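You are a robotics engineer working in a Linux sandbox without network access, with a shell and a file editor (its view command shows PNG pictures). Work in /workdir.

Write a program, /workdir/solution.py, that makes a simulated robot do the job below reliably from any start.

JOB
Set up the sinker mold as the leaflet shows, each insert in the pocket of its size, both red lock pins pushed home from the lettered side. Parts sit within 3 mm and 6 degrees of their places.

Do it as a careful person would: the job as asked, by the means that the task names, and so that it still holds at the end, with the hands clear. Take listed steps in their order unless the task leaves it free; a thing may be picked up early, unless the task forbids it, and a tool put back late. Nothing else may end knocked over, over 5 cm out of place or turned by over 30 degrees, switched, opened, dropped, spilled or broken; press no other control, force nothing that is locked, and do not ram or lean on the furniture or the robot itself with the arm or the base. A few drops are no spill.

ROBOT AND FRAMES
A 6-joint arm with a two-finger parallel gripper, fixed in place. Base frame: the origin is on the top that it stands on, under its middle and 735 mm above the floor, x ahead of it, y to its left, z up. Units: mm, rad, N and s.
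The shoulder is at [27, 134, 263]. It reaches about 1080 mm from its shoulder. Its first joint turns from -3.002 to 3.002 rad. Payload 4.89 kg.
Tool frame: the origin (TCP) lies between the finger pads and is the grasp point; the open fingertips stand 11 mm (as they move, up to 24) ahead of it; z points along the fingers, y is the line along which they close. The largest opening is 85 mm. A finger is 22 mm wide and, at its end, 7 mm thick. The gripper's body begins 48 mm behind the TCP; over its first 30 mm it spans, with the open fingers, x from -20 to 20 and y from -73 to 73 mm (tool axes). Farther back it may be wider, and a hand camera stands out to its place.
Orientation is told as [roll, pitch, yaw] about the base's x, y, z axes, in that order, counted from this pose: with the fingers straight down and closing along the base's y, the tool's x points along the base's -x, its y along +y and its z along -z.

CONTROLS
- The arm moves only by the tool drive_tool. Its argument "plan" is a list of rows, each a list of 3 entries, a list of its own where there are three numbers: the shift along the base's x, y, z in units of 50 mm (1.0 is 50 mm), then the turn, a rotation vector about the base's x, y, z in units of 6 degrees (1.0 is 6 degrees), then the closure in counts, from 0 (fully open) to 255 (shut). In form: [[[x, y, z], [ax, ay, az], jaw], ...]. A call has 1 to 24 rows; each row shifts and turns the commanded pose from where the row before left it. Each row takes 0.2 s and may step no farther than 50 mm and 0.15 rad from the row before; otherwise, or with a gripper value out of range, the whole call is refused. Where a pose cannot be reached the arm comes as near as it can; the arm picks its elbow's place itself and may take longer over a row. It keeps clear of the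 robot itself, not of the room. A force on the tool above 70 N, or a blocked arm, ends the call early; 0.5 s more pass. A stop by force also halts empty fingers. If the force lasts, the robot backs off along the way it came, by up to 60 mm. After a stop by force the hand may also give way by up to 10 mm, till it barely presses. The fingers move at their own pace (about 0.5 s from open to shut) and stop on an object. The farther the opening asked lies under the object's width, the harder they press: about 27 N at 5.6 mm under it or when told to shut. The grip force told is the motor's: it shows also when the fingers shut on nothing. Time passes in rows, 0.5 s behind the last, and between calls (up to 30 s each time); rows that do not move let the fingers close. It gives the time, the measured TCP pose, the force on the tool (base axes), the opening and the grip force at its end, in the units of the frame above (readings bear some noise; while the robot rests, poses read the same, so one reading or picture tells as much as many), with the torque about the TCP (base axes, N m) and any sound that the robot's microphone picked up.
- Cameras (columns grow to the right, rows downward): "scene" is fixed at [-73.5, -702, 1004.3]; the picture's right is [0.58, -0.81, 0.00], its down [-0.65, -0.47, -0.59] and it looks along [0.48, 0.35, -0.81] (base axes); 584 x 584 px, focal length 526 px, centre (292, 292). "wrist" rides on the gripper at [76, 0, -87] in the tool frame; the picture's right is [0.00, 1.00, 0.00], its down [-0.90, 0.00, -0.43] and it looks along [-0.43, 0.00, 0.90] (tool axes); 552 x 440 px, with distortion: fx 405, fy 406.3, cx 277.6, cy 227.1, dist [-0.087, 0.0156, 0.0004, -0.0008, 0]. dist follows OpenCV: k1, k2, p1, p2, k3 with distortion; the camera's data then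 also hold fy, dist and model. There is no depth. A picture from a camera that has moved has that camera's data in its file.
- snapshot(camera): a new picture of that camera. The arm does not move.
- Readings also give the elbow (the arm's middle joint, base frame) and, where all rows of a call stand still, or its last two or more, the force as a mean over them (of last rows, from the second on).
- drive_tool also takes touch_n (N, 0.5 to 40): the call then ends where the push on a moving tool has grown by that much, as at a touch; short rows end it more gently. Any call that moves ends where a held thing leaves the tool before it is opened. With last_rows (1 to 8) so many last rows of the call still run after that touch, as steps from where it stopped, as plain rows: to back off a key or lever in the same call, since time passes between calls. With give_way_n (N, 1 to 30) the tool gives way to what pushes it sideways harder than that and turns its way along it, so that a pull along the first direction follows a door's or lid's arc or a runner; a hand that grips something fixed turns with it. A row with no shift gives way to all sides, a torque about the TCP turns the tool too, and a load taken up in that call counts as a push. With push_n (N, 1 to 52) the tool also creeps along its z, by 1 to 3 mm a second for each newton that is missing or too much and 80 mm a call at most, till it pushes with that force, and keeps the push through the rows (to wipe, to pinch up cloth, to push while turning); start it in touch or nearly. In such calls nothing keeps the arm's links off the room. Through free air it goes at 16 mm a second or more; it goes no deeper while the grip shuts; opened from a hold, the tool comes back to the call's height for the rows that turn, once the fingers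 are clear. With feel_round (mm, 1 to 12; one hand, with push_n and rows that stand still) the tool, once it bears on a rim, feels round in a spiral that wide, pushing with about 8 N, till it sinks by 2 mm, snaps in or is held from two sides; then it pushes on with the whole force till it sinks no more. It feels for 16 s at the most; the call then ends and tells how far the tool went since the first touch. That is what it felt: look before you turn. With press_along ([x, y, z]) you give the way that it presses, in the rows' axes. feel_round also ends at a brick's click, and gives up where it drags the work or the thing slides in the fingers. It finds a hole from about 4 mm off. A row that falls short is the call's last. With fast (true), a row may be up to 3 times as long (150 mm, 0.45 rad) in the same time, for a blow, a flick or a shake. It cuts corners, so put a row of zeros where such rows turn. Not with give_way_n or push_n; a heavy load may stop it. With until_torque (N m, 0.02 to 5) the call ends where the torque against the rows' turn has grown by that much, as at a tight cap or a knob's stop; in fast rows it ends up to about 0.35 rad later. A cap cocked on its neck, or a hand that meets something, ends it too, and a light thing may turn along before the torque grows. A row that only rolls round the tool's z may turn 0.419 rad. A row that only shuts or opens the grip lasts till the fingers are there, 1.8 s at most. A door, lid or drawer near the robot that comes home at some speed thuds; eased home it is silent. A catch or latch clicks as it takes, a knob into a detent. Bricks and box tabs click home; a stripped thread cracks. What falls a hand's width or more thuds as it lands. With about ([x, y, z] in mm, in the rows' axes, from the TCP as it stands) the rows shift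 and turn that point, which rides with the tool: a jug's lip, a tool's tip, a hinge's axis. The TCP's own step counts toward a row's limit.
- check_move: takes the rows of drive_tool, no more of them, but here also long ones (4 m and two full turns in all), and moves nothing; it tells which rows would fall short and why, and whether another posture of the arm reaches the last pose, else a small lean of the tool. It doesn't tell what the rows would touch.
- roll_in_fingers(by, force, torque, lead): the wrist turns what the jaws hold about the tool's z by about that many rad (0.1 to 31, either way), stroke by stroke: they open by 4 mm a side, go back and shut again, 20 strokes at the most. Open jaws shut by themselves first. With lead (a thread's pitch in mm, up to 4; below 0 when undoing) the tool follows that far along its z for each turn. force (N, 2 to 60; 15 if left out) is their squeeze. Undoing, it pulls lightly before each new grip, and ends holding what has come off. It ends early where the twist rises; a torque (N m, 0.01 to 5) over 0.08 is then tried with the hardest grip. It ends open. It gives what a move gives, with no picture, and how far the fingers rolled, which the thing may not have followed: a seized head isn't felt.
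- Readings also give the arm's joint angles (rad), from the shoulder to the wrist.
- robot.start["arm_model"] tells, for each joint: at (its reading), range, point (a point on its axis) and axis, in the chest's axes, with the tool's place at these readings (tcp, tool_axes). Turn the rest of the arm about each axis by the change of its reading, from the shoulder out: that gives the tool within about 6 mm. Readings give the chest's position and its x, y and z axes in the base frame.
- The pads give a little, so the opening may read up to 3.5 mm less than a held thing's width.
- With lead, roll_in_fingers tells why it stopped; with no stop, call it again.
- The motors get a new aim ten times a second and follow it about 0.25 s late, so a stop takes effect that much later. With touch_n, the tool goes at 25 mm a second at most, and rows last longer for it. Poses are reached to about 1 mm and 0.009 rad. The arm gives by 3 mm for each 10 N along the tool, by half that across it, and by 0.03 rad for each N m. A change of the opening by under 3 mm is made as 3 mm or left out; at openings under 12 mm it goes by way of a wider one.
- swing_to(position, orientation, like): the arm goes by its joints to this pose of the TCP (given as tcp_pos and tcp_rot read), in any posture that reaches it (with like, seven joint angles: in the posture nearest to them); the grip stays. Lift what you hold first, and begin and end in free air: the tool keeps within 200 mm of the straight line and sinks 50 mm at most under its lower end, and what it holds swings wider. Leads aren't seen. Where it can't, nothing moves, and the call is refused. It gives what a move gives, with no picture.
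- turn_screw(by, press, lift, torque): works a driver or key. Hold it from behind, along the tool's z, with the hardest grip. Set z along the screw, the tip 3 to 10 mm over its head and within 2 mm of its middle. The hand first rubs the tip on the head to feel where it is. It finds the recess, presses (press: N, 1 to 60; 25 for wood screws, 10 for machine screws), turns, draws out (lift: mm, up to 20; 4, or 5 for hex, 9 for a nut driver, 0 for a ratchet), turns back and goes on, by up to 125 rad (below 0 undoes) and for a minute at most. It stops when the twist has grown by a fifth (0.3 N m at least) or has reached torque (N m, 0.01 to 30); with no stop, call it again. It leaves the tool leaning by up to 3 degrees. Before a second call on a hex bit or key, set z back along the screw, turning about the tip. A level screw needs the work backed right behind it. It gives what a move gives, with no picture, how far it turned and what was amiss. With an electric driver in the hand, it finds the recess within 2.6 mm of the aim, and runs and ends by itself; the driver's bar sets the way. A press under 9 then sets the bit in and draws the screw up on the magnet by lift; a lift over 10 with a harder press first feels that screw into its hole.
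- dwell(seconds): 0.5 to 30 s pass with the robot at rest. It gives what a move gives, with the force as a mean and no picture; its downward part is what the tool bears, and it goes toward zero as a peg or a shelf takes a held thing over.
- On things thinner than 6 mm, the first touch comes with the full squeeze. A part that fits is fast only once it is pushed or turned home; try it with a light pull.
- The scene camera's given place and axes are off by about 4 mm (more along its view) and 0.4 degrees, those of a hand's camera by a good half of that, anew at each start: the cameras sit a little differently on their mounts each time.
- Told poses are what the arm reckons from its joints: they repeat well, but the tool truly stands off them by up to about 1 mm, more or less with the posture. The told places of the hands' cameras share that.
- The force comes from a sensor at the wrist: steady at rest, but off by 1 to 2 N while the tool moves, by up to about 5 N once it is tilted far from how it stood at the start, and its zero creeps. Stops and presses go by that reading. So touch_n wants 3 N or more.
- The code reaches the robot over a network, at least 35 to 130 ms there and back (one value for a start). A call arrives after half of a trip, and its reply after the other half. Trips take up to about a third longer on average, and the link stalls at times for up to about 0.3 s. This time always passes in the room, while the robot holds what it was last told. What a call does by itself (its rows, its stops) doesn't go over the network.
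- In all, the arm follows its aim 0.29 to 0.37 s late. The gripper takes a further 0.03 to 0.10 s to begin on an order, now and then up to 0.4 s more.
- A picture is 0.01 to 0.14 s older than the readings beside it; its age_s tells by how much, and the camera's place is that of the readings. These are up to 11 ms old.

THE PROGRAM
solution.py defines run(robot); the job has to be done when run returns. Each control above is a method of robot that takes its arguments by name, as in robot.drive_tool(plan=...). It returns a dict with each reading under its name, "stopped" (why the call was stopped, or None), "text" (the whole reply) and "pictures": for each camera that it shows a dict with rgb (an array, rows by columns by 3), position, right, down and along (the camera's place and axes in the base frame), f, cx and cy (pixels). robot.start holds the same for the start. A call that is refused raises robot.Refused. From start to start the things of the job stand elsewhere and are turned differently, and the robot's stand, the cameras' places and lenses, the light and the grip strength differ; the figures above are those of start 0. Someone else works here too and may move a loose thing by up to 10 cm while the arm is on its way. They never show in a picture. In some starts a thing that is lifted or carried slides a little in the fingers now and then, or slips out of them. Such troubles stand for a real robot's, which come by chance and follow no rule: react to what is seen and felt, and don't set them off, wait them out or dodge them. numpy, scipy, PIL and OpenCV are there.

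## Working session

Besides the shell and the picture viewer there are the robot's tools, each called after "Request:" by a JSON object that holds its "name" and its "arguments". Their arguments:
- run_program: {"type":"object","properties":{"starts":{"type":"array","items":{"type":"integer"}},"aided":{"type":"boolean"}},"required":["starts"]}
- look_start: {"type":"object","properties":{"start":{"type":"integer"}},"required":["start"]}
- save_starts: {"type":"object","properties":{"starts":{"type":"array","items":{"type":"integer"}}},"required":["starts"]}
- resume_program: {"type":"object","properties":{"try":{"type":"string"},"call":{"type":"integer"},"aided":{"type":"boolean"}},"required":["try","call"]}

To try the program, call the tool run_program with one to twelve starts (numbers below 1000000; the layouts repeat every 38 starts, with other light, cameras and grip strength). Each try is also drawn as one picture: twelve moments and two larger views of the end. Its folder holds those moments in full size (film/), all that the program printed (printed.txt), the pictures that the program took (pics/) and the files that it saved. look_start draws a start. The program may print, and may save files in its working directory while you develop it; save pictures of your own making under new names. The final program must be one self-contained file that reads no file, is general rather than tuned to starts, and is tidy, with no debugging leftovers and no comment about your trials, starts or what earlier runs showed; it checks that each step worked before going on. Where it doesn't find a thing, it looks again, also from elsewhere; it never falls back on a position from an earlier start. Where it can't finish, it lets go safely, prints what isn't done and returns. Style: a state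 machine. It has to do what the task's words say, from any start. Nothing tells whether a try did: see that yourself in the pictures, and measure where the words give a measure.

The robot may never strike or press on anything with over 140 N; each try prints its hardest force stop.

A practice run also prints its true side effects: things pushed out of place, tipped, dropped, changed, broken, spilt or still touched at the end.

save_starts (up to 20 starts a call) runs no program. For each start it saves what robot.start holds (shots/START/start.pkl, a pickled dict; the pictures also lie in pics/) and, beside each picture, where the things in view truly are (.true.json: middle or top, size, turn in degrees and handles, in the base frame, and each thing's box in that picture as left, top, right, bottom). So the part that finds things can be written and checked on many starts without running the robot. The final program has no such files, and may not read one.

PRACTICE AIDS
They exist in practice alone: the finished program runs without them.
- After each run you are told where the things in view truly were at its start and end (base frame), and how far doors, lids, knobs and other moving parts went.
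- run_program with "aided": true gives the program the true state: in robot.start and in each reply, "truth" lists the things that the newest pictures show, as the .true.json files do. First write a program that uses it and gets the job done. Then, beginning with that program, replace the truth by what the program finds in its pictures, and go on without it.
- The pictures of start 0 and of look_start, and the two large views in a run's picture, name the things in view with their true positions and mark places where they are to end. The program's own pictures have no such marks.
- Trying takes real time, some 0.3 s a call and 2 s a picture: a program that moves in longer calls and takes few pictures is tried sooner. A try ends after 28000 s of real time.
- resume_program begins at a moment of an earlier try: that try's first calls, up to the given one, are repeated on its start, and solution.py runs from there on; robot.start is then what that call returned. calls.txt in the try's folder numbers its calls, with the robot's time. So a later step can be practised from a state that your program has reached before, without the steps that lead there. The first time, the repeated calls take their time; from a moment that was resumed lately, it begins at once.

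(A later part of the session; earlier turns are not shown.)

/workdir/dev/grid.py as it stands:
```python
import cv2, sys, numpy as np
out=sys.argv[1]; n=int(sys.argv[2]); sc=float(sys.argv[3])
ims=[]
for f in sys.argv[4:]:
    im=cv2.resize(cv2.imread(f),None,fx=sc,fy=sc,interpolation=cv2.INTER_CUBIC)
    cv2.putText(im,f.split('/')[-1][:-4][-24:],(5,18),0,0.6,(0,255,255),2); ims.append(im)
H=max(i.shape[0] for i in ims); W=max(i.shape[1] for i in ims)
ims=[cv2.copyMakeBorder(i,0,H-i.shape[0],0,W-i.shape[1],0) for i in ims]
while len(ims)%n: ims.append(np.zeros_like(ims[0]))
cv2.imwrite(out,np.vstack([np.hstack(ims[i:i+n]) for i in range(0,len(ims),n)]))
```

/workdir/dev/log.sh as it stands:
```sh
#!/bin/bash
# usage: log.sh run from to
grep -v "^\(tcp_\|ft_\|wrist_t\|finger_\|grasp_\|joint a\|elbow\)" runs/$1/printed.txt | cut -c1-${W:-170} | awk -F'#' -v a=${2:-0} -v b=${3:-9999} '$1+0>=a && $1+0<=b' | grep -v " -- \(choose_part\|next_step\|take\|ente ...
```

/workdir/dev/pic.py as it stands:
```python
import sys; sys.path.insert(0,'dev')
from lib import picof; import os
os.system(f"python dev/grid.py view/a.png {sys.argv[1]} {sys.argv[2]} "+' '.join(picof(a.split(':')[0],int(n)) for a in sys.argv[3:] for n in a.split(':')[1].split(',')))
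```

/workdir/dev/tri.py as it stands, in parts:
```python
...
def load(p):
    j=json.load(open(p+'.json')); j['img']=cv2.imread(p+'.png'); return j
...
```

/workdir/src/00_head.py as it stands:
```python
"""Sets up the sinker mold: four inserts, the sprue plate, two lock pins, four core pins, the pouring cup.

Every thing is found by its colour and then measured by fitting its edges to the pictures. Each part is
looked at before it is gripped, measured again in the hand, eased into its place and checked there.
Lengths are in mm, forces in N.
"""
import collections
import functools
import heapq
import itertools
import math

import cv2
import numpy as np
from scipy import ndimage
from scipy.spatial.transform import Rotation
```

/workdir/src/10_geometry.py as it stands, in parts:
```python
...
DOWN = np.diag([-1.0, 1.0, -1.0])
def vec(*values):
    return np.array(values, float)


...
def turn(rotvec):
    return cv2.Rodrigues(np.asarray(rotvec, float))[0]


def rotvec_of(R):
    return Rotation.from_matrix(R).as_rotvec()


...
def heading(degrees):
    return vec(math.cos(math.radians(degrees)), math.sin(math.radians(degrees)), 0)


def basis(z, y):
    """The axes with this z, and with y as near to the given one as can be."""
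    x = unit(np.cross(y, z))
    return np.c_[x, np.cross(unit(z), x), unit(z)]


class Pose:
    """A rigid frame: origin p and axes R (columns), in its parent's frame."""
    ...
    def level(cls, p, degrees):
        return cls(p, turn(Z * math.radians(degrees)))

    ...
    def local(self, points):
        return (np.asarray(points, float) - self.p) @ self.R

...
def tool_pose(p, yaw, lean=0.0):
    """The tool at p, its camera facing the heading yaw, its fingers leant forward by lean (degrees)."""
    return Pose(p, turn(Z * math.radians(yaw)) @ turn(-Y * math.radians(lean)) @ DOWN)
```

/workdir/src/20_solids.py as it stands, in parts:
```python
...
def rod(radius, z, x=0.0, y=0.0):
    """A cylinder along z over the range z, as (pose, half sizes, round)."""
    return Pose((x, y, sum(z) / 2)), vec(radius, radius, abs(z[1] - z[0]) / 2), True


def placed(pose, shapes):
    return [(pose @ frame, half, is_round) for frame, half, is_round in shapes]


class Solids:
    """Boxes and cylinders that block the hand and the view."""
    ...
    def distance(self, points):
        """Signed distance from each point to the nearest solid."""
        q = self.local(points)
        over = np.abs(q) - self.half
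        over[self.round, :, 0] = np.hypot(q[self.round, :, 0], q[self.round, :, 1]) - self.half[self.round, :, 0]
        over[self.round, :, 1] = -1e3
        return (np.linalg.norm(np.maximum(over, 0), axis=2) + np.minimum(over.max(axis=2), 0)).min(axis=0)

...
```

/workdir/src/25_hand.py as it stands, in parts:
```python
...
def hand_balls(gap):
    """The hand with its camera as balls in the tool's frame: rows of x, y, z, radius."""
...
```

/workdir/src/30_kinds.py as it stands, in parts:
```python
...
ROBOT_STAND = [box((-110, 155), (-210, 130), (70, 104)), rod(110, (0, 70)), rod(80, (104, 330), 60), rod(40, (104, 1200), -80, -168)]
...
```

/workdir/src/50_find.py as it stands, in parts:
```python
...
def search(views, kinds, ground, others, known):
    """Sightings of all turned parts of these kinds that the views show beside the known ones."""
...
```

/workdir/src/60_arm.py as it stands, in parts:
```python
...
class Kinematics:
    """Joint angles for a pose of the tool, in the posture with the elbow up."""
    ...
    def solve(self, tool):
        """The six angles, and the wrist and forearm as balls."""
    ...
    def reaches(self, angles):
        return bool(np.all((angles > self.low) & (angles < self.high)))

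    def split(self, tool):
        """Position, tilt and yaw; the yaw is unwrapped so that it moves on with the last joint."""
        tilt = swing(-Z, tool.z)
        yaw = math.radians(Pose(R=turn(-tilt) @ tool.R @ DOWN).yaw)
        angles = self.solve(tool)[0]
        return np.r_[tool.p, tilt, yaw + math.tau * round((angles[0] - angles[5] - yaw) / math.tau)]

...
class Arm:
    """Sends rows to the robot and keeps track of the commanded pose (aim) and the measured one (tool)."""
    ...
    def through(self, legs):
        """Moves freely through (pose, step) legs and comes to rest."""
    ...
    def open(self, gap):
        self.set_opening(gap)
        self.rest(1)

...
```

View /workdir/view/a.png

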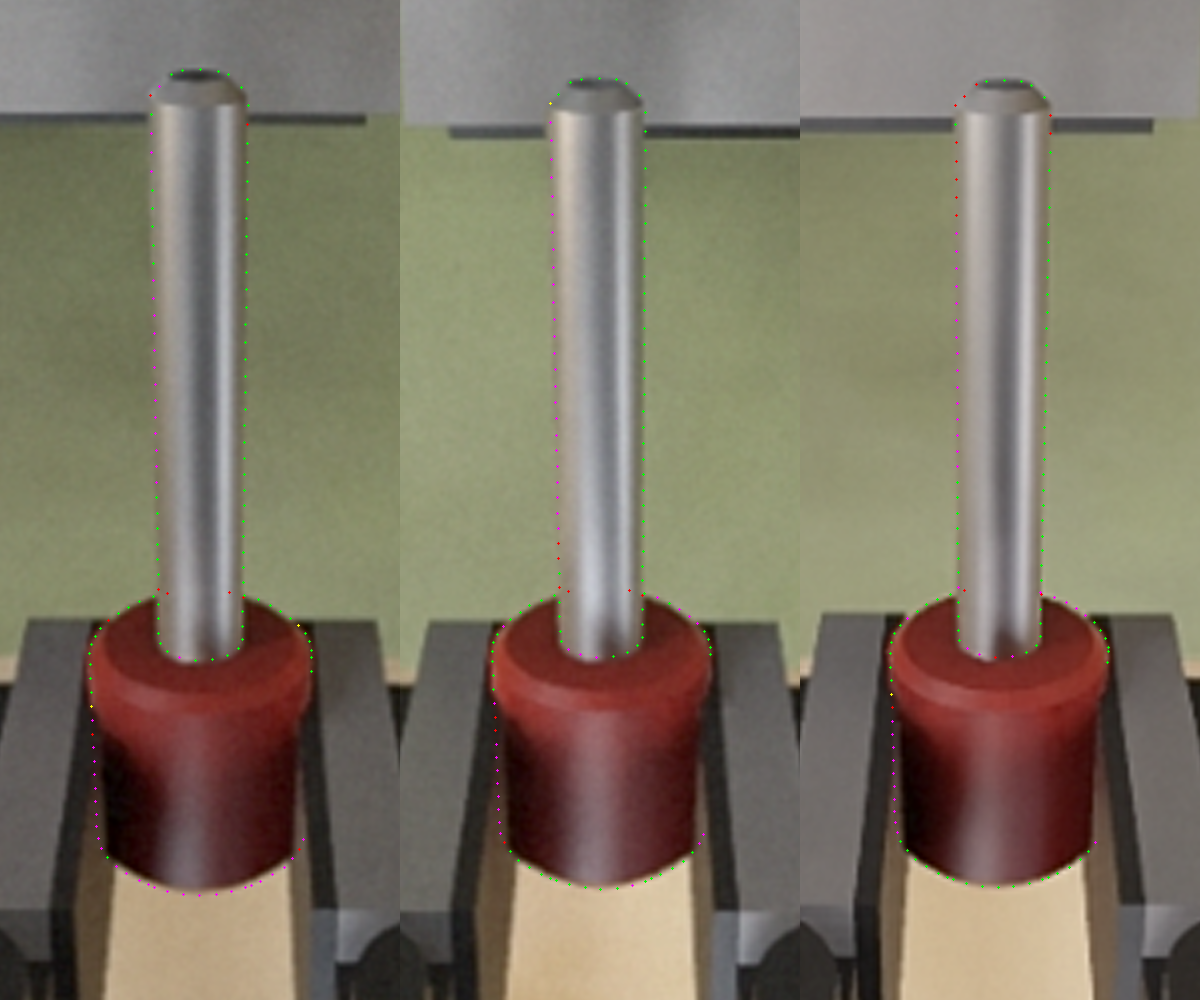

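```bash
cd /workdir && dev/log.sh 016_start0 0 36; python dev/pic.py 3 1 016_start0:36,38,46,48,56; sed -n 36,47p runs/016_start0/calls.txt; ls runs/016_start0/film
```

```text
0#0 -- find_board
0#1 -- measure_leaflet
5#3   leaflet leaflet [ 408.2 -136.7  132.2] tilt 0 yaw 3.0 1.00 T[  4.2 -95.7  -0.8] t0 (0.53 222)
5#3 -- slide_leaflet
18#8 leaflet load [-0.8 -0.8 -2.2] 2.60
22#11 -- measure_leaflet
27#13   leaflet leaflet [ 514.6 -130.3  132.3] tilt 0 yaw 3.1 1.00 T[  4.6 -95.3  -0.7] t0 (0.63 216)
27#13 -- survey
Not done (no headway in back_off): 1/4 oz insert, 1/2 oz insert, 1 oz insert, 2 oz insert, sprue plate, lock pin 1, lock pin 2, core pin 1, core pin 2, core pin 3, core p
36 85.9 s snapshot
37 91.5 s drive_tool
38 91.6 s snapshot
39 94.3 s drive_tool
40 95.6 s drive_tool
41 98.7 s drive_tool
42 100.0 s drive_tool
43 101.5 s drive_tool
44 103.1 s drive_tool
45 108.6 s drive_tool
46 108.7 s snapshot
47 114.3 s drive_tool
00_0s.png
01_11s.png
02_18s.png
03_33s.png
04_45s.png
05_60s.png
06_72s.png
07_82s.png
08_99s.png
09_114s.png
10_121s.png
11_132s.png
```

View /workdir/runs/016_start0/film.png

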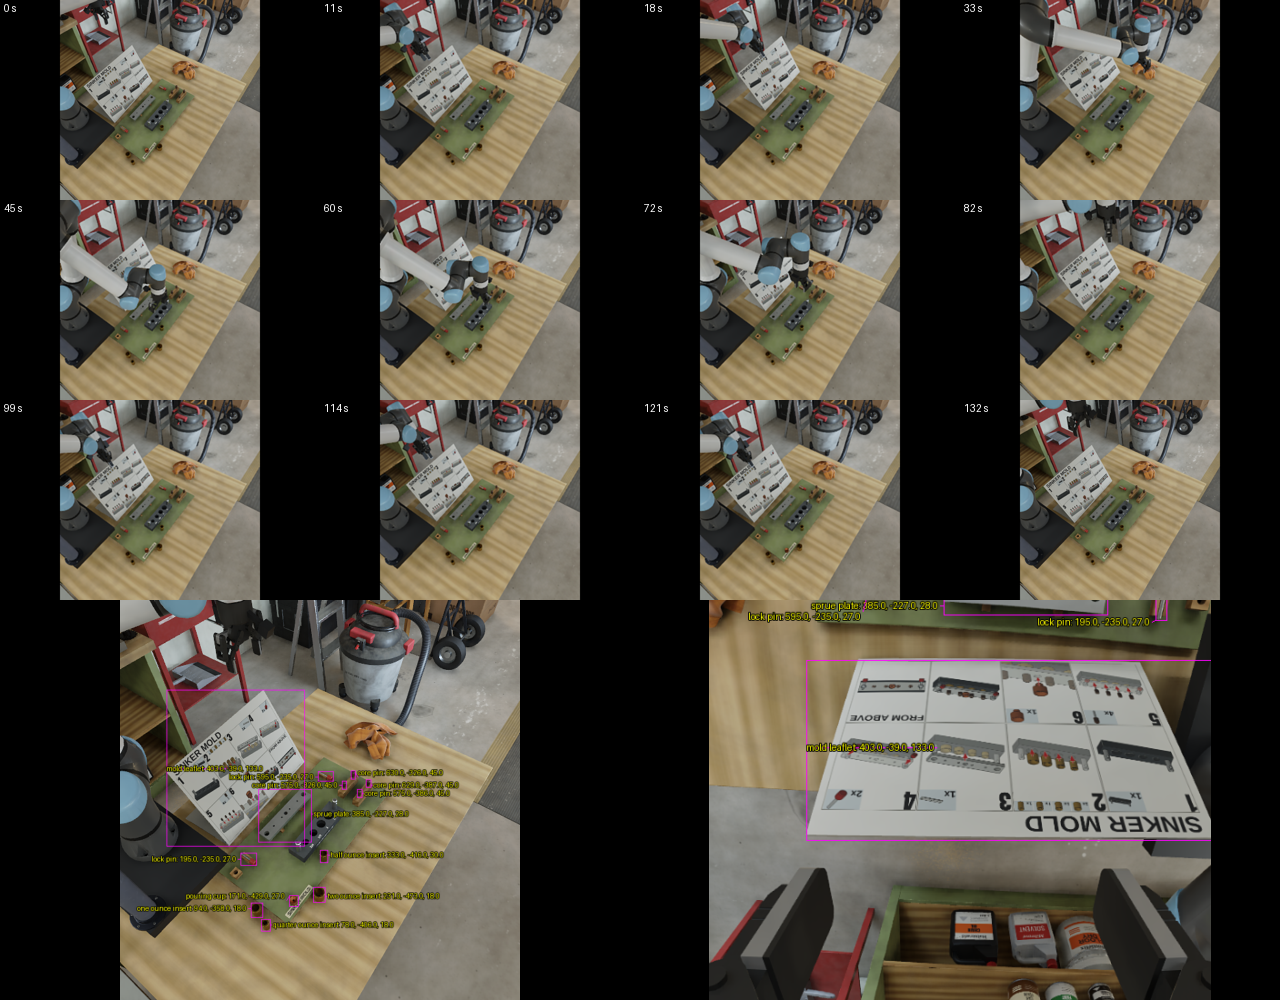

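```bash
cd /workdir && cat > dev/exp_reach.py <<'EOF'

def run(robot):
    import json
    arm = Arm(robot)
    arm.through([(tool_pose((605, 271, 520), 0), 48), (tool_pose((520, -330, 520), -60), 48)])
    out = []
    rng = np.random.default_rng(1)
    for n in range(420):
        z = rng.choice([45, 90, 130, 170, 220, 300, 400, 500]); yaw = rng.uniform(-180, 180); lean = rng.choice([0, 0, 0, 18, -18, 36, 45, -45])
        az = rng.uniform(-100, 10)
        pts = [tool_pose(vec(60, 0, z) + heading(az) * r, yaw, lean) for r in np.r_[560, np.linspace(440, 100, 18)]]
        a, b = arm.joints.split(arm.aim), arm.joints.split(pts[0])
        pre = [Pose(v[:3], turn(v[3:6]) @ turn(Z * v[6]) @ DOWN) for v in np.linspace(a, b, 5)[1:-1]]
        poses = [arm.aim] + pre + pts
        rows = [[list((q.p - p.p) / 50), list(rotvec_of(q.R @ p.R.T) / math.radians(6)), 0] for p, q in zip(poses, poses[1:])]
        try: r = robot.check_move(plan=rows); t = r["text"]
        except robot.Refused as e: t = "REF " + str(e)
        out.append(dict(z=int(z), yaw=yaw, lean=int(lean), az=az, text=t))
        if n < 3: print(t, [k for k in r if k != "pictures"])
    json.dump(out, open("reach.json", "w"))
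EOF
cat src/00_head.py src/10_geometry.py src/20_solids.py src/60_arm.py | grep -v "# DEV" | cat - dev/exp_reach.py > solution.py
```

```text
(no output)
```

Request:
{"name": "run_program", "arguments": {"starts": [1], "aided": true}}

```text
start 1: the program ran to its end; ended at 34 s after 422 calls; force stops 0; side effects: none; picture: runs/017_start1/film.png
truly, at the start (base frame, mm): quarter ounce insert middle [314.0, -327.0, 30.0], turned -87.0 degrees; half ounce insert middle [353.0, -469.0, 18.0], turned -47.0 degrees; one ounce insert middle [496.0, -433.0, 30.0], turned 142.0 degrees; two ounce insert middle [186.0, -436.0, 18.0], turned 66.0 degrees; sprue plate middle [485.0, -227.0, 28.0], turned 0.0 degrees; lock pin middle [295.0, -235.0, 27.0], turned 0.0 degrees; lock pin middle [695.0, -235.0, 27.0], turned 0.0 degrees; core pin middle [675.0, -386.0, 45.0], turned 0.0 degrees; core pin middle [729.0, -387.0, 45.0], turned 0.0 degrees; core pin middle [675.0, -326.0, 45.0], turned 0.0 degrees; core pin middle [730.0, -326.0, 45.0], turned 0.0 degrees; pouring cup middle [491.0, -173.0, 27.0], turned 57.0 degrees; mold block middle [495.0, -347.0, 50.0], turned 0.0 degrees; mold parts board middle [495.0, -312.0, 21.0], turned 0.0 degrees; mold leaflet middle [489.0, -25.0, 133.0], turned 0.0 degrees
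truly, at the end (base frame, mm): quarter ounce insert middle [314.0, -327.0, 30.0], turned -87.0 degrees; half ounce insert middle [353.0, -469.0, 18.0], turned -47.0 degrees; one ounce insert middle [496.0, -433.0, 30.0], turned 142.0 degrees; two ounce insert middle [186.0, -436.0, 18.0], turned 66.0 degrees; sprue plate middle [485.0, -227.0, 28.0], turned 0.0 degrees; lock pin middle [295.0, -235.0, 27.0], turned 0.0 degrees; lock pin middle [695.0, -235.0, 27.0], turned 0.0 degrees; core pin middle [675.0, -386.0, 45.0], turned 0.0 degrees; core pin middle [729.0, -387.0, 45.0], turned 0.0 degrees; core pin middle [675.0, -326.0, 45.0], turned 0.0 degrees; core pin middle [730.0, -326.0, 45.0], turned 0.0 degrees; pouring cup middle [491.0, -173.0, 27.0], turned 57.0 degrees
would fall short: row 5, 6, 7, 8, 9, 10, 11, 12, 13, 14, 15, 16, 17, 18, 19, 20, 21, 22 (row 5: the arm would meet the robot's body; short by 18.0 mm and 0.0 rad; no clear posture reaches the last pose from here) ['stopped', 'text', 'would fall short', 'truth']
every row is in reach ['stopped', 'text', 'every row is in reach', 'truth']
would fall short: row 6, 7, 8, 9, 10, 11, 12, 13, 14, 15, 16, 17, 18, 19, 20, 21, 22 (row 6: the arm would meet the robot's body; short by 11.0 mm and 0.0 rad; no clear posture reaches the last pose from here) ['stopped', 'text', 'would fall short', 'truth']
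```

```bash
cd /workdir && cat > dev/t21.py <<'EOF'
import sys,re,pickle; sys.path.insert(0,'dev')
from lib import *
K=Kinematics(pickle.load(open('shots/1/start.pkl','rb')))
D=json.load(open('runs/017_start1/reach.json')); R=np.r_[560,np.linspace(440,100,18)]
ok=[];bad=[];why=collections.Counter()
for d in D:
    m=re.search(r'\(row (\d+): ([^;]*); short by ([\d.]+) mm',d['text'])
    f=int(m.group(1))-4 if m else 99
    why[m.group(2) if m else d['text'][:30]]+=1
    if f<1: continue
    P=[tool_pose(vec(60,0,d['z'])+heading(d['az'])*r,d['yaw'],d['lean']) for r in R]
    ok+=[(p,d) for p in P[:f]]
    if m: bad.append((P[f],d,m.group(2),float(m.group(3)),R[f]))
if __name__=='__main__':
    print(why,len(ok),len(bad),K.origin,K.offset,K.upper,K.fore,K.wrist,K.hand)
    for p,d,w,s,r in sorted(bad,key=lambda b:(b[2],b[1]['lean'],b[1]['z']))[::5]:
        a,_=K.solve(p); fr=Pose.level(K.origin,math.degrees(a[0]))
        print(w[-22:],d['z'],d['lean'],f'r{r:.0f} s{s:.0f}',np.degrees(a).round(),'tcp',fr.local(p.p).round(),'cam',fr.local(p((76,0,-87))).round(),K.reaches(a))
EOF
python dev/t21.py
```

```text
Counter({"the arm would meet the robot's body": 296, "the arm can't take that pose from this posture": 49, 'joint 6 at its end (1 is at the shoulder)': 45, 'every row is in reach': 26, 'joint 1 at its end (1 is at the shoulder)': 4}) 4741 373 [ 59.9   0.  263. ] 133.99473 425.01364127716874 391.9699315030918 99.91902000000002 241.97576137237755
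(1 is at the shoulder) 400 -45 r280 s11 [-178.  -72.  126.   23.   56.   42.] tcp [-105.  260.  137.] cam [-100.  253.  252.] False
(1 is at the shoulder) 400 -45 r320 s11 [ -24.  -53.  146.  138.   92. -178.] tcp [295. 124. 137.] cam [287. 124. 252.] False
(1 is at the shoulder) 220 0 r220 s20 [ -31.  -46.  150.  104.   90. -179.] tcp [175. 134. -43.] cam [251. 133.  44.] False
(1 is at the shoulder) 400 0 r140 s6 [-131.  -67.  124.   58.   90.  178.] tcp [ 41. 134. 137.] cam [117. 137. 224.] False
(1 is at the shoulder) 500 0 r140 s12 [-138.  -58.  108.   50.   90.  173.] tcp [ 41. 134. 237.] cam [116. 144. 324.] False
(1 is at the shoulder) 220 18 r180 s17 [-111.  -41.  146.   87.   90. -179.] tcp [119. 135. -43.] cam [218. 134.  16.] False
(1 is at the shoulder) 500 18 r140 s5 [-153.  -57.  104.   29.   91.  177.] tcp [-52. 130. 237.] cam [ 47. 135. 296.] False
(1 is at the shoulder) 130 45 r160 s21 [ -94.   -8.  151.   98.   89. -179.] tcp [  78.  140. -133.] cam [ 194.  136. -125.] False
(1 is at the shoulder) 500 45 r140 s12 [ -91.  -41.  107.   21.   89. -179.] tcp [-20. 139. 237.] cam [ 95. 136. 245.] False
pose from this posture 500 -45 r300 s6 [-156.  -70.  119.   54.   45.   96.] tcp [ 13. 300. 237.] cam [ 12. 292. 352.] True
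pose from this posture 400 0 r120 s15 [-157.  -72.  123.   51.   90.  100.] tcp [ -0. 120. 137.] cam [ 13. 195. 224.] True
pose from this posture 400 0 r120 s14 [-148.  -72.  123.   51.   90.  -94.] tcp [ -0. 120. 137.] cam [  6.  44. 224.] True
pose from this posture 400 0 r120 s14 [-149.  -72.  123.   51.   90. -119.] tcp [ -0. 120. 137.] cam [ 37.  54. 224.] True
pose from this posture 500 0 r120 s15 [-153.  -62.  107.   45.   90. -112.] tcp [ -0. 120. 237.] cam [ 28.  50. 324.] True
pose from this posture 500 0 r120 s14 [-108.  -62.  107.   45.   90.   12.] tcp [ -0. 120. 237.] cam [-74. 136. 324.] True
pose from this posture 500 0 r120 s14 [-164.  -62.  107.   45.   90.  100.] tcp [  0. 120. 237.] cam [ 13. 195. 324.] True
pose from this posture 500 0 r120 s14 [-138.  -62.  107.   45.   90.  -30.] tcp [  0. 120. 237.] cam [-66.  82. 324.] True
pose from this posture 400 18 r160 s7 [-91. -76. 129.  72.  87. -11.] tcp [ 73. 142. 137.] cam [-24. 123. 196.] True
pose from this posture 400 36 r180 s11 [-49. -80. 139.  95.  93.   5.] tcp [142. 111. 137.] cam [ 29. 122. 163.] True
 meet the robot's body 45 -45 r240 s15 [-93.  22. 138. 116.  88.   2.] tcp [ 192.  144. -218.] cam [ 200.  144. -103.] True
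 meet the robot's body 130 -45 r100 s18 [-60. -10. 154. 104. 112. -24.] tcp [  91.   42. -133.] cam [ 97.  47. -18.] True
 meet the robot's body 130 -45 r140 s6 [  2.  -7. 155. 118. 125. -44.] tcp [ 140.   -4. -133.] cam [145.   2. -18.] True
 meet the robot's body 170 -45 r240 s9 [-113.    4.  130.   90.   95.   -5.] tcp [211. 113. -93.] cam [219. 114.  22.] True
 meet the robot's body 220 -45 r160 s21 [-96. -23. 142.  74.  88.   2.] tcp [ 75. 142. -43.] cam [ 82. 141.  72.] True
 meet the robot's body 300 -45 r120 s10 [-28. -41. 141.  76. 129. -53.] tcp [119. -18.  37.] cam [122. -11. 152.] True
 meet the robot's body 45 -18 r340 s11 [-106.   23.  150.  179.  107. -108.] tcp [ 334.   63. -218.] cam [ 348.   19. -112.] True
 meet the robot's body 90 -18 r180 s10 [-58. -14. 160. 128.  94. -12.] tcp [ 136.  118. -173.] cam [ 92. 108. -67.] True
 meet the robot's body 170 -18 r220 s18 [-91. -45. 156.  99.  77.  46.] tcp [112. 189. -93.] cam [ 82. 223.  13.] True
 meet the robot's body 170 -18 r180 s20 [-110.  -36.  153.   98.   90.    0.] tcp [120. 134. -93.] cam [ 74. 135.  13.] True
 meet the robot's body 220 -18 r240 s14 [-58. -63. 154.  93.  72.  95.] tcp [119. 209. -43.] cam [123. 254.  63.] True
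 meet the robot's body 300 -18 r120 s23 [-124.  -68.  143.   80.  107. -104.] tcp [103.  61.  37.] cam [114.  17. 143.] True
 meet the robot's body 45 0 r260 s20 [ -56.   13.  163.  176.   90. -171.] tcp [ 223.  134. -218.] cam [ 298.  122. -131.] False
 meet the robot's body 45 0 r260 s21 [ -73.   13.  163.  176.   90. -109.] tcp [ 223.  134. -218.] cam [ 247.   62. -131.] False
 meet the robot's body 45 0 r260 s20 [-28.  13. 163. 176.  90.  74.] tcp [ 223.  134. -218.] cam [ 203.  207. -131.] False
 meet the robot's body 90 0 r260 s7 [-100.   -6.  161.  154.   90.    7.] tcp [ 223.  134. -173.] cam [147. 143. -86.] True
 meet the robot's body 90 0 r260 s7 [-40.  -6. 161. 154.  90.  38.] tcp [ 223.  134. -173.] cam [163. 181. -86.] True
 meet the robot's body 90 0 r260 s9 [-37.  -6. 161. 154.  90. -45.] tcp [ 223.  134. -173.] cam [170.  80. -86.] True
 meet the robot's body 90 0 r260 s9 [-51.  -6. 161. 154.  90. -55.] tcp [ 223.  134. -173.] cam [180.  72. -86.] True
 meet the robot's body 90 0 r260 s19 [-111.   -6.  161.  154.   90. -104.] tcp [ 223.  134. -173.] cam [241.  60. -86.] True
 meet the robot's body 130 0 r240 s8 [-111.  -25.  160.  135.   90.  153.] tcp [ 199.  134. -133.] cam [267. 169. -46.] True
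 meet the robot's body 130 0 r240 s8 [-46. -25. 160. 135.  90. -91.] tcp [ 199.  134. -133.] cam [201.  58. -46.] True
 meet the robot's body 130 0 r400 s21 [-111.    6.  138.  143.   90.   43.] tcp [ 377.  134. -133.] cam [321. 186. -46.] True
 meet the robot's body 130 0 r240 s8 [-34. -25. 160. 135.  90. 151.] tcp [ 199.  134. -133.] cam [266. 171. -46.] True
 meet the robot's body 170 0 r200 s9 [ -91.  -49.  158.  109.   90. -102.] tcp [149. 134. -93.] cam [164.  60.  -6.] True
 meet the robot's body 170 0 r200 s8 [-94. -49. 158. 109.  90. -73.] tcp [149. 134. -93.] cam [126.  61.  -6.] True
 meet the robot's body 170 0 r200 s8 [-57. -49. 158. 109.  90. 110.] tcp [149. 134. -93.] cam [175. 205.  -6.] True
 meet the robot's body 170 0 r200 s9 [ -40.  -49.  158.  109.   90. -106.] tcp [149. 134. -93.] cam [169.  61.  -6.] True
 meet the robot's body 220 0 r200 s11 [-39. -53. 151.  98.  90.  -1.] tcp [149. 134. -43.] cam [ 73. 133.  44.] True
 meet the robot's body 220 0 r200 s13 [-56. -53. 151.  98.  90. -79.] tcp [149. 134. -43.] cam [134.  59.  44.] True
 meet the robot's body 220 0 r180 s10 [ -70.  -61.  152.   91.   90. -168.] tcp [120. 134. -43.] cam [195. 119.  44.] True
 meet the robot's body 220 0 r180 s14 [-58. -61. 152.  91.  90. 131.] tcp [120. 134. -43.] cam [170. 191.  44.] True
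 meet the robot's body 220 0 r200 s8 [-55. -53. 151.  98.  90. -63.] tcp [149. 134. -43.] cam [114.  66.  44.] True
 meet the robot's body 300 0 r180 s4 [-90. -60. 140.  81.  90.  48.] tcp [120. 134.  37.] cam [ 69. 190. 124.] True
 meet the robot's body 300 0 r160 s14 [-48. -66. 140.  74.  90. -36.] tcp [ 88. 134.  37.] cam [ 26.  89. 124.] True
 meet the robot's body 45 18 r280 s14 [-70.  24. 161. 194. 106.  61.] tcp [ 272.   68. -218.] cam [ 225.  156. -159.] True
 meet the robot's body 45 18 r220 s6 [-82.  10. 157. 152. 100. 146.] tcp [ 201.   91. -218.] cam [ 281.  148. -159.] True
 meet the robot's body 90 18 r300 s6 [ -9.   9. 160. 182. 103.  44.] tcp [ 289.   81. -173.] cam [ 219.  151. -114.] True
 meet the robot's body 90 18 r320 s15 [-57.  12. 162. 190.  95.  16.] tcp [ 299.  113. -173.] cam [ 204.  141. -114.] False
 meet the robot's body 130 18 r140 s17 [-111.  -37.  161.  111.  102.  140.] tcp [ 112.   84. -133.] cam [186. 150. -74.] True
 meet the robot's body 220 18 r140 s21 [-103.  -72.  156.   93.  106.   59.] tcp [122.  69. -43.] cam [ 73. 155.  16.] True
 meet the robot's body 500 18 r400 s13 [-114.   -7.   87.   63.   81. -152.] tcp [362. 171. 237.] cam [448. 122. 296.] True
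 meet the robot's body 45 36 r200 s21 [-83.  16. 147. 129. 103. 161.] tcp [ 184.   78. -218.] cam [ 288.  122. -192.] True
 meet the robot's body 90 36 r180 s8 [ -94.   -4.  155.  115.   86. -174.] tcp [  98.  151. -173.] cam [ 209.  138. -147.] False
 meet the robot's body 130 36 r140 s11 [-15. -17. 159. 123. 121. 125.] tcp [ 140.   10. -133.] cam [ 195.  108. -107.] True
 meet the robot's body 170 36 r120 s8 [-72. -29. 155. 102. 118. 133.] tcp [118.  21. -93.] cam [187. 110. -67.] True
 meet the robot's body 220 36 r440 s55 [-116.   -4.  137.  129.   54.  -96.] tcp [343. 276. -43.] cam [353. 163. -17.] True
 meet the robot's body 220 36 r360 s20 [-34. -29. 161. 160.  65. -39.] tcp [273. 235. -43.] cam [194. 155. -17.] False
 meet the robot's body 45 45 r360 s6 [  5.  57. 154. 246. 120.  35.] tcp [ 360.   14. -218.] cam [ 278.   95. -210.] True
 meet the robot's body 45 45 r440 s45 [-94.  52. 146. 238. 112.  23.] tcp [ 438.   45. -218.] cam [ 339.  105. -210.] True
 meet the robot's body 90 45 r400 s14 [-42.  31. 161. 201.  46. -77.] tcp [ 262.  303. -173.] cam [ 243.  189. -165.] False
 meet the robot's body 130 45 r220 s19 [ -2.   5. 162. 164. 135.  94.] tcp [ 217.  -37. -133.] cam [ 222.   78. -125.] False
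 meet the robot's body 170 45 r360 s21 [-27.  19. 163. 224. 107.  18.] tcp [354.  64. -93.] cam [249. 111. -85.] False
 meet the robot's body 220 45 r260 s5 [ -69.  -24.  145.   82.   65. -152.] tcp [106. 238. -43.] cam [197. 168. -35.] True
 meet the robot's body 300 45 r100 s8 [-75. -31. 135.  63. 111. 157.] tcp [89. 46. 37.] cam [188. 105.  45.] True
 meet the robot's body 300 45 r120 s22 [-59. -53. 147.  83. 134. 106.] tcp [115. -34.  37.] cam [138.  79.  45.] True
```

```bash
cd /workdir && cat > dev/t22.py <<'EOF'
import sys; sys.path.insert(0,'dev')
from t21 import *
S=Solids(ROBOT_STAND)
def feats(p):
    a,w=K.solve(p); h=hand_balls(85); B=np.vstack([np.c_[p(h[:,:3]),h[:,3]],w])
    fr=Pose.level(K.origin,math.degrees(a[0])); up=fr@Pose(R=turn(Y*a[1]))
    stand=(S.distance(B[:,:3])-B[:,3]).min()
    own=Solids(placed(fr@Pose(R=basis(Y,X)),[rod(65,(0,215))])+placed(up,[rod(55,(0,425),0,140)]))
    Bh=B[:len(h)+2]
    return a,stand,(own.distance(Bh[:,:3])-Bh[:,3]).min()
FB=[(feats(p),p,d,w,s) for p,d,w,s,r in bad]; FO=[(feats(p),p,d) for p,d in ok[::3]]
def mine(f,e=2.68,m=0):
    a,st,own=f
    return K.reaches(a) and a[2]<e and st>0 and own>m and a[0]>math.radians(-100)
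for e in (2.6,2.68,2.74):
  for m in (-10,0,10,20): print(e,m,'missed',sum(mine(f,e,m) for f,*_ in FB),'of',len(FB),'lost',sum(not mine(f,e,m) for f,*_ in FO),'of',len(FO))
for f,p,d,w,s in FB:
    if mine(f,2.74,0): print(w[-15:],d['z'],d['lean'],s,np.degrees(f[0]).round(),round(f[1]),round(f[2]))
print('ok with low first:',sorted([(round(math.degrees(f[0][0])),round(math.degrees(f[0][1])),d['z']) for f,p,d in FO if f[0][0]<-1.7 and f[0][1]>-0.3])[:60])
print('bad with low first:',sorted([(round(math.degrees(f[0][0])),round(math.degrees(f[0][1])),d['z']) for f,p,d,w,s in FB if f[0][0]<-1.6 and f[1]>10 and f[2]>10 and f[0][2]<2.7 and 'body' in w]))
print('own of ok',np.percentile([f[2] for f,*_ in FO],[0,1,2,5]),'stand',np.percentile([f[1] for f,*_ in FO],[0,1,2,5]))
EOF
python dev/t22.py
```

```text
2.6 -10 missed 40 of 373 lost 397 of 1581
2.6 0 missed 34 of 373 lost 397 of 1581
2.6 10 missed 30 of 373 lost 397 of 1581
2.6 20 missed 18 of 373 lost 400 of 1581
2.68 -10 missed 60 of 373 lost 296 of 1581
2.68 0 missed 48 of 373 lost 296 of 1581
2.68 10 missed 41 of 373 lost 296 of 1581
2.68 20 missed 22 of 373 lost 302 of 1581
2.74 -10 missed 71 of 373 lost 244 of 1581
2.74 0 missed 57 of 373 lost 244 of 1581
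2.74 10 missed 49 of 373 lost 245 of 1581
2.74 20 missed 28 of 373 lost 254 of 1581
om this posture 500 0 14.0 [-83. -62. 107.  45.  90.  39.] 160 134
he robot's body 220 -18 4.0 [-46. -42. 148.  94. 104. -48.] 14 26
he robot's body 220 0 11.0 [-71. -53. 151.  98.  90. 106.] 74 14
he robot's body 130 -45 18.0 [-60. -10. 154. 104. 112. -24.] 7 11
om this posture 500 0 15.0 [ -89.  -62.  107.   45.   90. -151.] 160 138
he robot's body 45 -45 4.0 [-75.  22. 144. 128. 117. -30.] 1 115
he robot's body 45 45 6.0 [  5.  57. 154. 246. 120.  35.] 17 57
he robot's body 220 0 10.0 [-83. -53. 151.  98.  90. 111.] 74 16
he robot's body 300 -18 15.0 [-42. -50. 137.  70.  97. -23.] 36 4
om this posture 500 -45 20.0 [ -90.  -72.  128.   91.  120. -144.] 85 175
he robot's body 220 45 16.0 [ -62.  -21.  142.   77.   80. -169.] 60 13
om this posture 400 0 14.0 [-84. -72. 123.  51.  90.  72.] 64 53
he robot's body 170 36 8.0 [-72. -29. 155. 102. 118. 133.] 0 22
he robot's body 170 -45 4.0 [-42. -18. 150.  90. 109. -20.] 7 9
he robot's body 170 0 8.0 [-83. -41. 157. 116.  90.   9.] 24 7
he robot's body 130 45 8.0 [-57. -10. 153. 102. 110. 158.] 11 48
he robot's body 45 36 5.0 [-47.  51. 156. 243.  88.  -3.] 13 45
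om this posture 400 36 11.0 [-42. -80. 138.  88. 111.  32.] 55 80
he robot's body 220 0 11.0 [-33. -53. 151.  98.  90.  71.] 53 15
he robot's body 220 36 9.0 [ -74.  -30.  144.   81.   75. -159.] 72 15
he robot's body 300 0 5.0 [-98. -60. 140.  81.  90. -53.] 45 14
he robot's body 130 -45 4.0 [-75.  -5. 152. 112. 121. -36.] 11 58
he robot's body 220 0 13.0 [-56. -53. 151.  98.  90. -79.] 39 13
he robot's body 45 45 4.0 [ -97.   23.  138.  118.   76. -166.] 1 148
t the shoulder) 500 -45 21.0 [ -79.  -72.  130.  102.  102. -168.] 142 188
he robot's body 220 0 13.0 [-50. -53. 151.  98.  90.  97.] 70 13
he robot's body 45 18 6.0 [-82.  10. 157. 152. 100. 146.] 4 43
om this posture 500 45 11.0 [-63. -72. 130. 103.  87.  -3.] 156 164
om this posture 400 0 14.0 [ -90.  -72.  123.   51.   90. -113.] 63 54
he robot's body 220 0 13.0 [-50. -53. 151.  98.  90. -89.] 52 12
he robot's body 300 0 4.0 [-90. -60. 140.  81.  90.  48.] 30 16
om this posture 500 0 13.0 [-85. -62. 107.  45.  90. -11.] 160 137
om this posture 400 18 7.0 [-91. -76. 129.  72.  87. -11.] 69 71
he robot's body 220 0 10.0 [ -70.  -61.  152.   91.   90. -168.] 37 27
om this posture 500 0 13.0 [-94. -62. 107.  45.  90.  69.] 161 124
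he robot's body 300 0 10.0 [-66. -60. 140.  81.  90.  65.] 36 11
he robot's body 220 36 10.0 [ -8. -42. 154. 101. 124. 109.] 2 13
he robot's body 300 0 11.0 [ -65.  -60.  140.   81.   90. -109.] 40 10
he robot's body 220 0 6.0 [-40. -53. 151.  98.  90.  23.] 53 3
he robot's body 45 -45 10.0 [-87.  33. 151. 176. 134. -79.] 0 76
he robot's body 220 45 5.0 [ -69.  -24.  145.   82.   65. -152.] 91 12
he robot's body 220 -45 18.0 [-25. -26. 145.  79. 112. -24.] 10 2
om this posture 400 36 11.0 [-49. -80. 139.  95.  93.   5.] 86 80
he robot's body 300 0 9.0 [-63. -60. 140.  81.  90. -69.] 48 10
he robot's body 220 45 19.0 [-94. -26. 145.  79. 112. 156.] 10 2
he robot's body 220 0 13.0 [ -90.  -61.  152.   91.   90. -140.] 27 3
he robot's body 45 -45 5.0 [-41.  56. 154. 244.  58. 142.] 5 60
om this posture 400 18 6.0 [-77. -74. 126.  58.  73. -70.] 114 60
he robot's body 130 -45 6.0 [  2.  -7. 155. 118. 125. -44.] 12 52
he robot's body 220 45 4.0 [-41. -21. 142.  79. 107. 162.] 27 15
he robot's body 220 -45 21.0 [-96. -23. 142.  74.  88.   2.] 29 6
he robot's body 300 0 8.0 [-78. -60. 140.  81.  90. 121.] 81 12
om this posture 400 -45 15.0 [  -9.  -82.  144.  104.  109. -160.] 74 113
he robot's body 220 36 9.0 [-20. -32. 146.  85. 113. 145.] 17 13
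om this posture 500 0 14.0 [-95. -62. 107.  45.  90.  75.] 162 123
he robot's body 220 0 8.0 [-55. -53. 151.  98.  90. -63.] 24 18
he robot's body 220 36 9.0 [-67. -32. 146.  85. 112. 146.] 18 13
ok with low first: [(-113, -5, 500), (-112, 7, 170), (-111, -3, 90), (-110, 8, 500), (-110, 11, 130), (-109, 14, 90), (-108, -13, 170), (-108, 5, 170), (-108, 14, 170), (-108, 24, 130), (-107, -14, 130), (-107, -14, 130), (-107, -6, 300), (-107, 3, 90), (-107, 13, 90), (-107, 18, 45), (-107, 23, 170), (-107, 24, 45), (-106, -8, 90), (-106, -3, 170), (-106, 1, 90), (-106, 1, 300), (-106, 4, 400), (-106, 6, 90), (-106, 10, 90), (-106, 10, 130), (-106, 18, 170), (-106, 21, 170), (-106, 23, 45), (-106, 27, 45), (-105, -14, 130), (-105, 10, 90), (-105, 12, 170), (-105, 15, 45), (-105, 15, 90), (-105, 16, 300), (-105, 18, 45), (-105, 24, 45), (-105, 26, 45), (-105, 29, 45), (-104, -13, 500), (-104, -11, 300), (-104, -10, 130), (-104, 5, 170), (-104, 17, 130), (-104, 23, 45), (-104, 28, 45), (-104, 28, 90), (-104, 28, 170), (-103, -17, 400), (-103, -14, 300), (-103, -14, 300), (-103, -13, 400), (-103, -4, 130), (-103, -4, 500), (-103, 1, 90), (-103, 4, 500), (-103, 9, 90), (-103, 10, 90), (-103, 10, 300)]
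bad with low first: [(-121, -53, 220), (-121, -30, 170), (-110, 22, 130), (-109, 24, 45), (-109, 24, 45), (-106, -61, 220), (-102, -53, 220), (-98, -60, 300)]
own of ok [ 1.74 22.87 28.15 40.78] stand [-15.31  -3.39   2.25  11.71]
```

```bash
cd /workdir && cat > dev/t22.py <<'EOF'
import sys; sys.path.insert(0,'dev')
from t21 import *
def feats(p):
    a,w=K.solve(p); h=hand_balls(85); B=np.vstack([np.c_[p(h[:,:3]),h[:,3]],w])
    fr=Pose.level(K.origin,math.degrees(a[0])); up=fr@Pose(R=turn(Y*a[1]))
    d=lambda sh,B: (Solids(sh).distance(B[:,:3])-B[:,3]).min()
    Bh=B[:len(h)+2]
    return a,d(ROBOT_STAND[:1],B),d(ROBOT_STAND[1:2],B),d(ROBOT_STAND[2:3],B),d(placed(fr@Pose(R=basis(Y,X)),[rod(65,(0,215))]),Bh),d(placed(up,[rod(55,(0,425),0,140)]),Bh),fr.local(p.p-K.hand*p.z)[0]
FB=[(feats(p),p,d,w,s) for p,d,w,s,r in bad]; FO=[(feats(p),p,d) for p,d in ok[::2]]
def mine(f,e=2.7,m=(15,0,15,26,-99)):
    a=f[0]
    return K.reaches(a) and a[2]<e and all(x>y for x,y in zip(f[1:6],m)) and a[0]>math.radians(-105) and f[6]>90
for m in ((15,0,15,26,-99),(15,0,15,26,20),(12,0,18,26,-99),(12,0,18,30,-99),(10,-99,18,28,-99)): print(m,'missed',sum(mine(f,2.7,m) for f,*_ in FB),'of',len(FB),'lost',sum(not mine(f,2.7,m) for f,*_ in FO),'of',len(FO))
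for f,p,d,w,s in FB:
    if mine(f,2.74,(0,0,0,20,-99)): print(w[-15:],d['z'],d['lean'],s,np.degrees(f[0]).round(),np.round(f[1:]))
EOF
python dev/t22.py
```

```text
(15, 0, 15, 26, -99) missed 2 of 373 lost 373 of 2371
(15, 0, 15, 26, 20) missed 2 of 373 lost 373 of 2371
(12, 0, 18, 26, -99) missed 2 of 373 lost 367 of 2371
(12, 0, 18, 30, -99) missed 1 of 373 lost 372 of 2371
(10, -99, 18, 28, -99) missed 2 of 373 lost 365 of 2371
he robot's body 220 -18 4.0 [-46. -42. 148.  94. 104. -48.] [117. 167.  14.  26.  55. 189.]
he robot's body 45 -45 4.0 [-75.  22. 144. 128. 117. -30.] [  1.  95. 103. 129. 115. 331.]
he robot's body 45 45 6.0 [  5.  57. 154. 246. 120.  35.] [ 17.  80.  19.  65.  57. 238.]
he robot's body 170 36 8.0 [-72. -29. 155. 102. 118. 133.] [ 51.  93.   0.  22.  55. 205.]
he robot's body 130 45 8.0 [-57. -10. 153. 102. 110. 158.] [ 11.  63.  15.  48.  63. 236.]
he robot's body 45 36 5.0 [-47.  51. 156. 243.  88.  -3.] [ 21.  85.  13.  48.  45. 231.]
he robot's body 130 -45 4.0 [-75.  -5. 152. 112. 121. -36.] [ 11.  66.  20.  58.  71. 258.]
he robot's body 45 45 4.0 [ -97.   23.  138.  118.   76. -166.] [  1. 152. 142. 170. 148. 365.]
he robot's body 45 18 6.0 [-82.  10. 157. 152. 100. 146.] [  4. 137.  27.  46.  43. 261.]
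he robot's body 220 0 10.0 [ -70.  -61.  152.   91.   90. -168.] [108. 160.  37.  27.  53. 120.]
he robot's body 45 -45 10.0 [-87.  33. 151. 176. 134. -79.] [  0. 111.  65.  83.  76. 302.]
he robot's body 45 -45 5.0 [-41.  56. 154. 244.  58. 142.] [  5.  75.  19.  64.  60. 240.]
he robot's body 130 -45 6.0 [  2.  -7. 155. 118. 125. -44.] [ 12.  69.  12.  56.  52. 241.]
```

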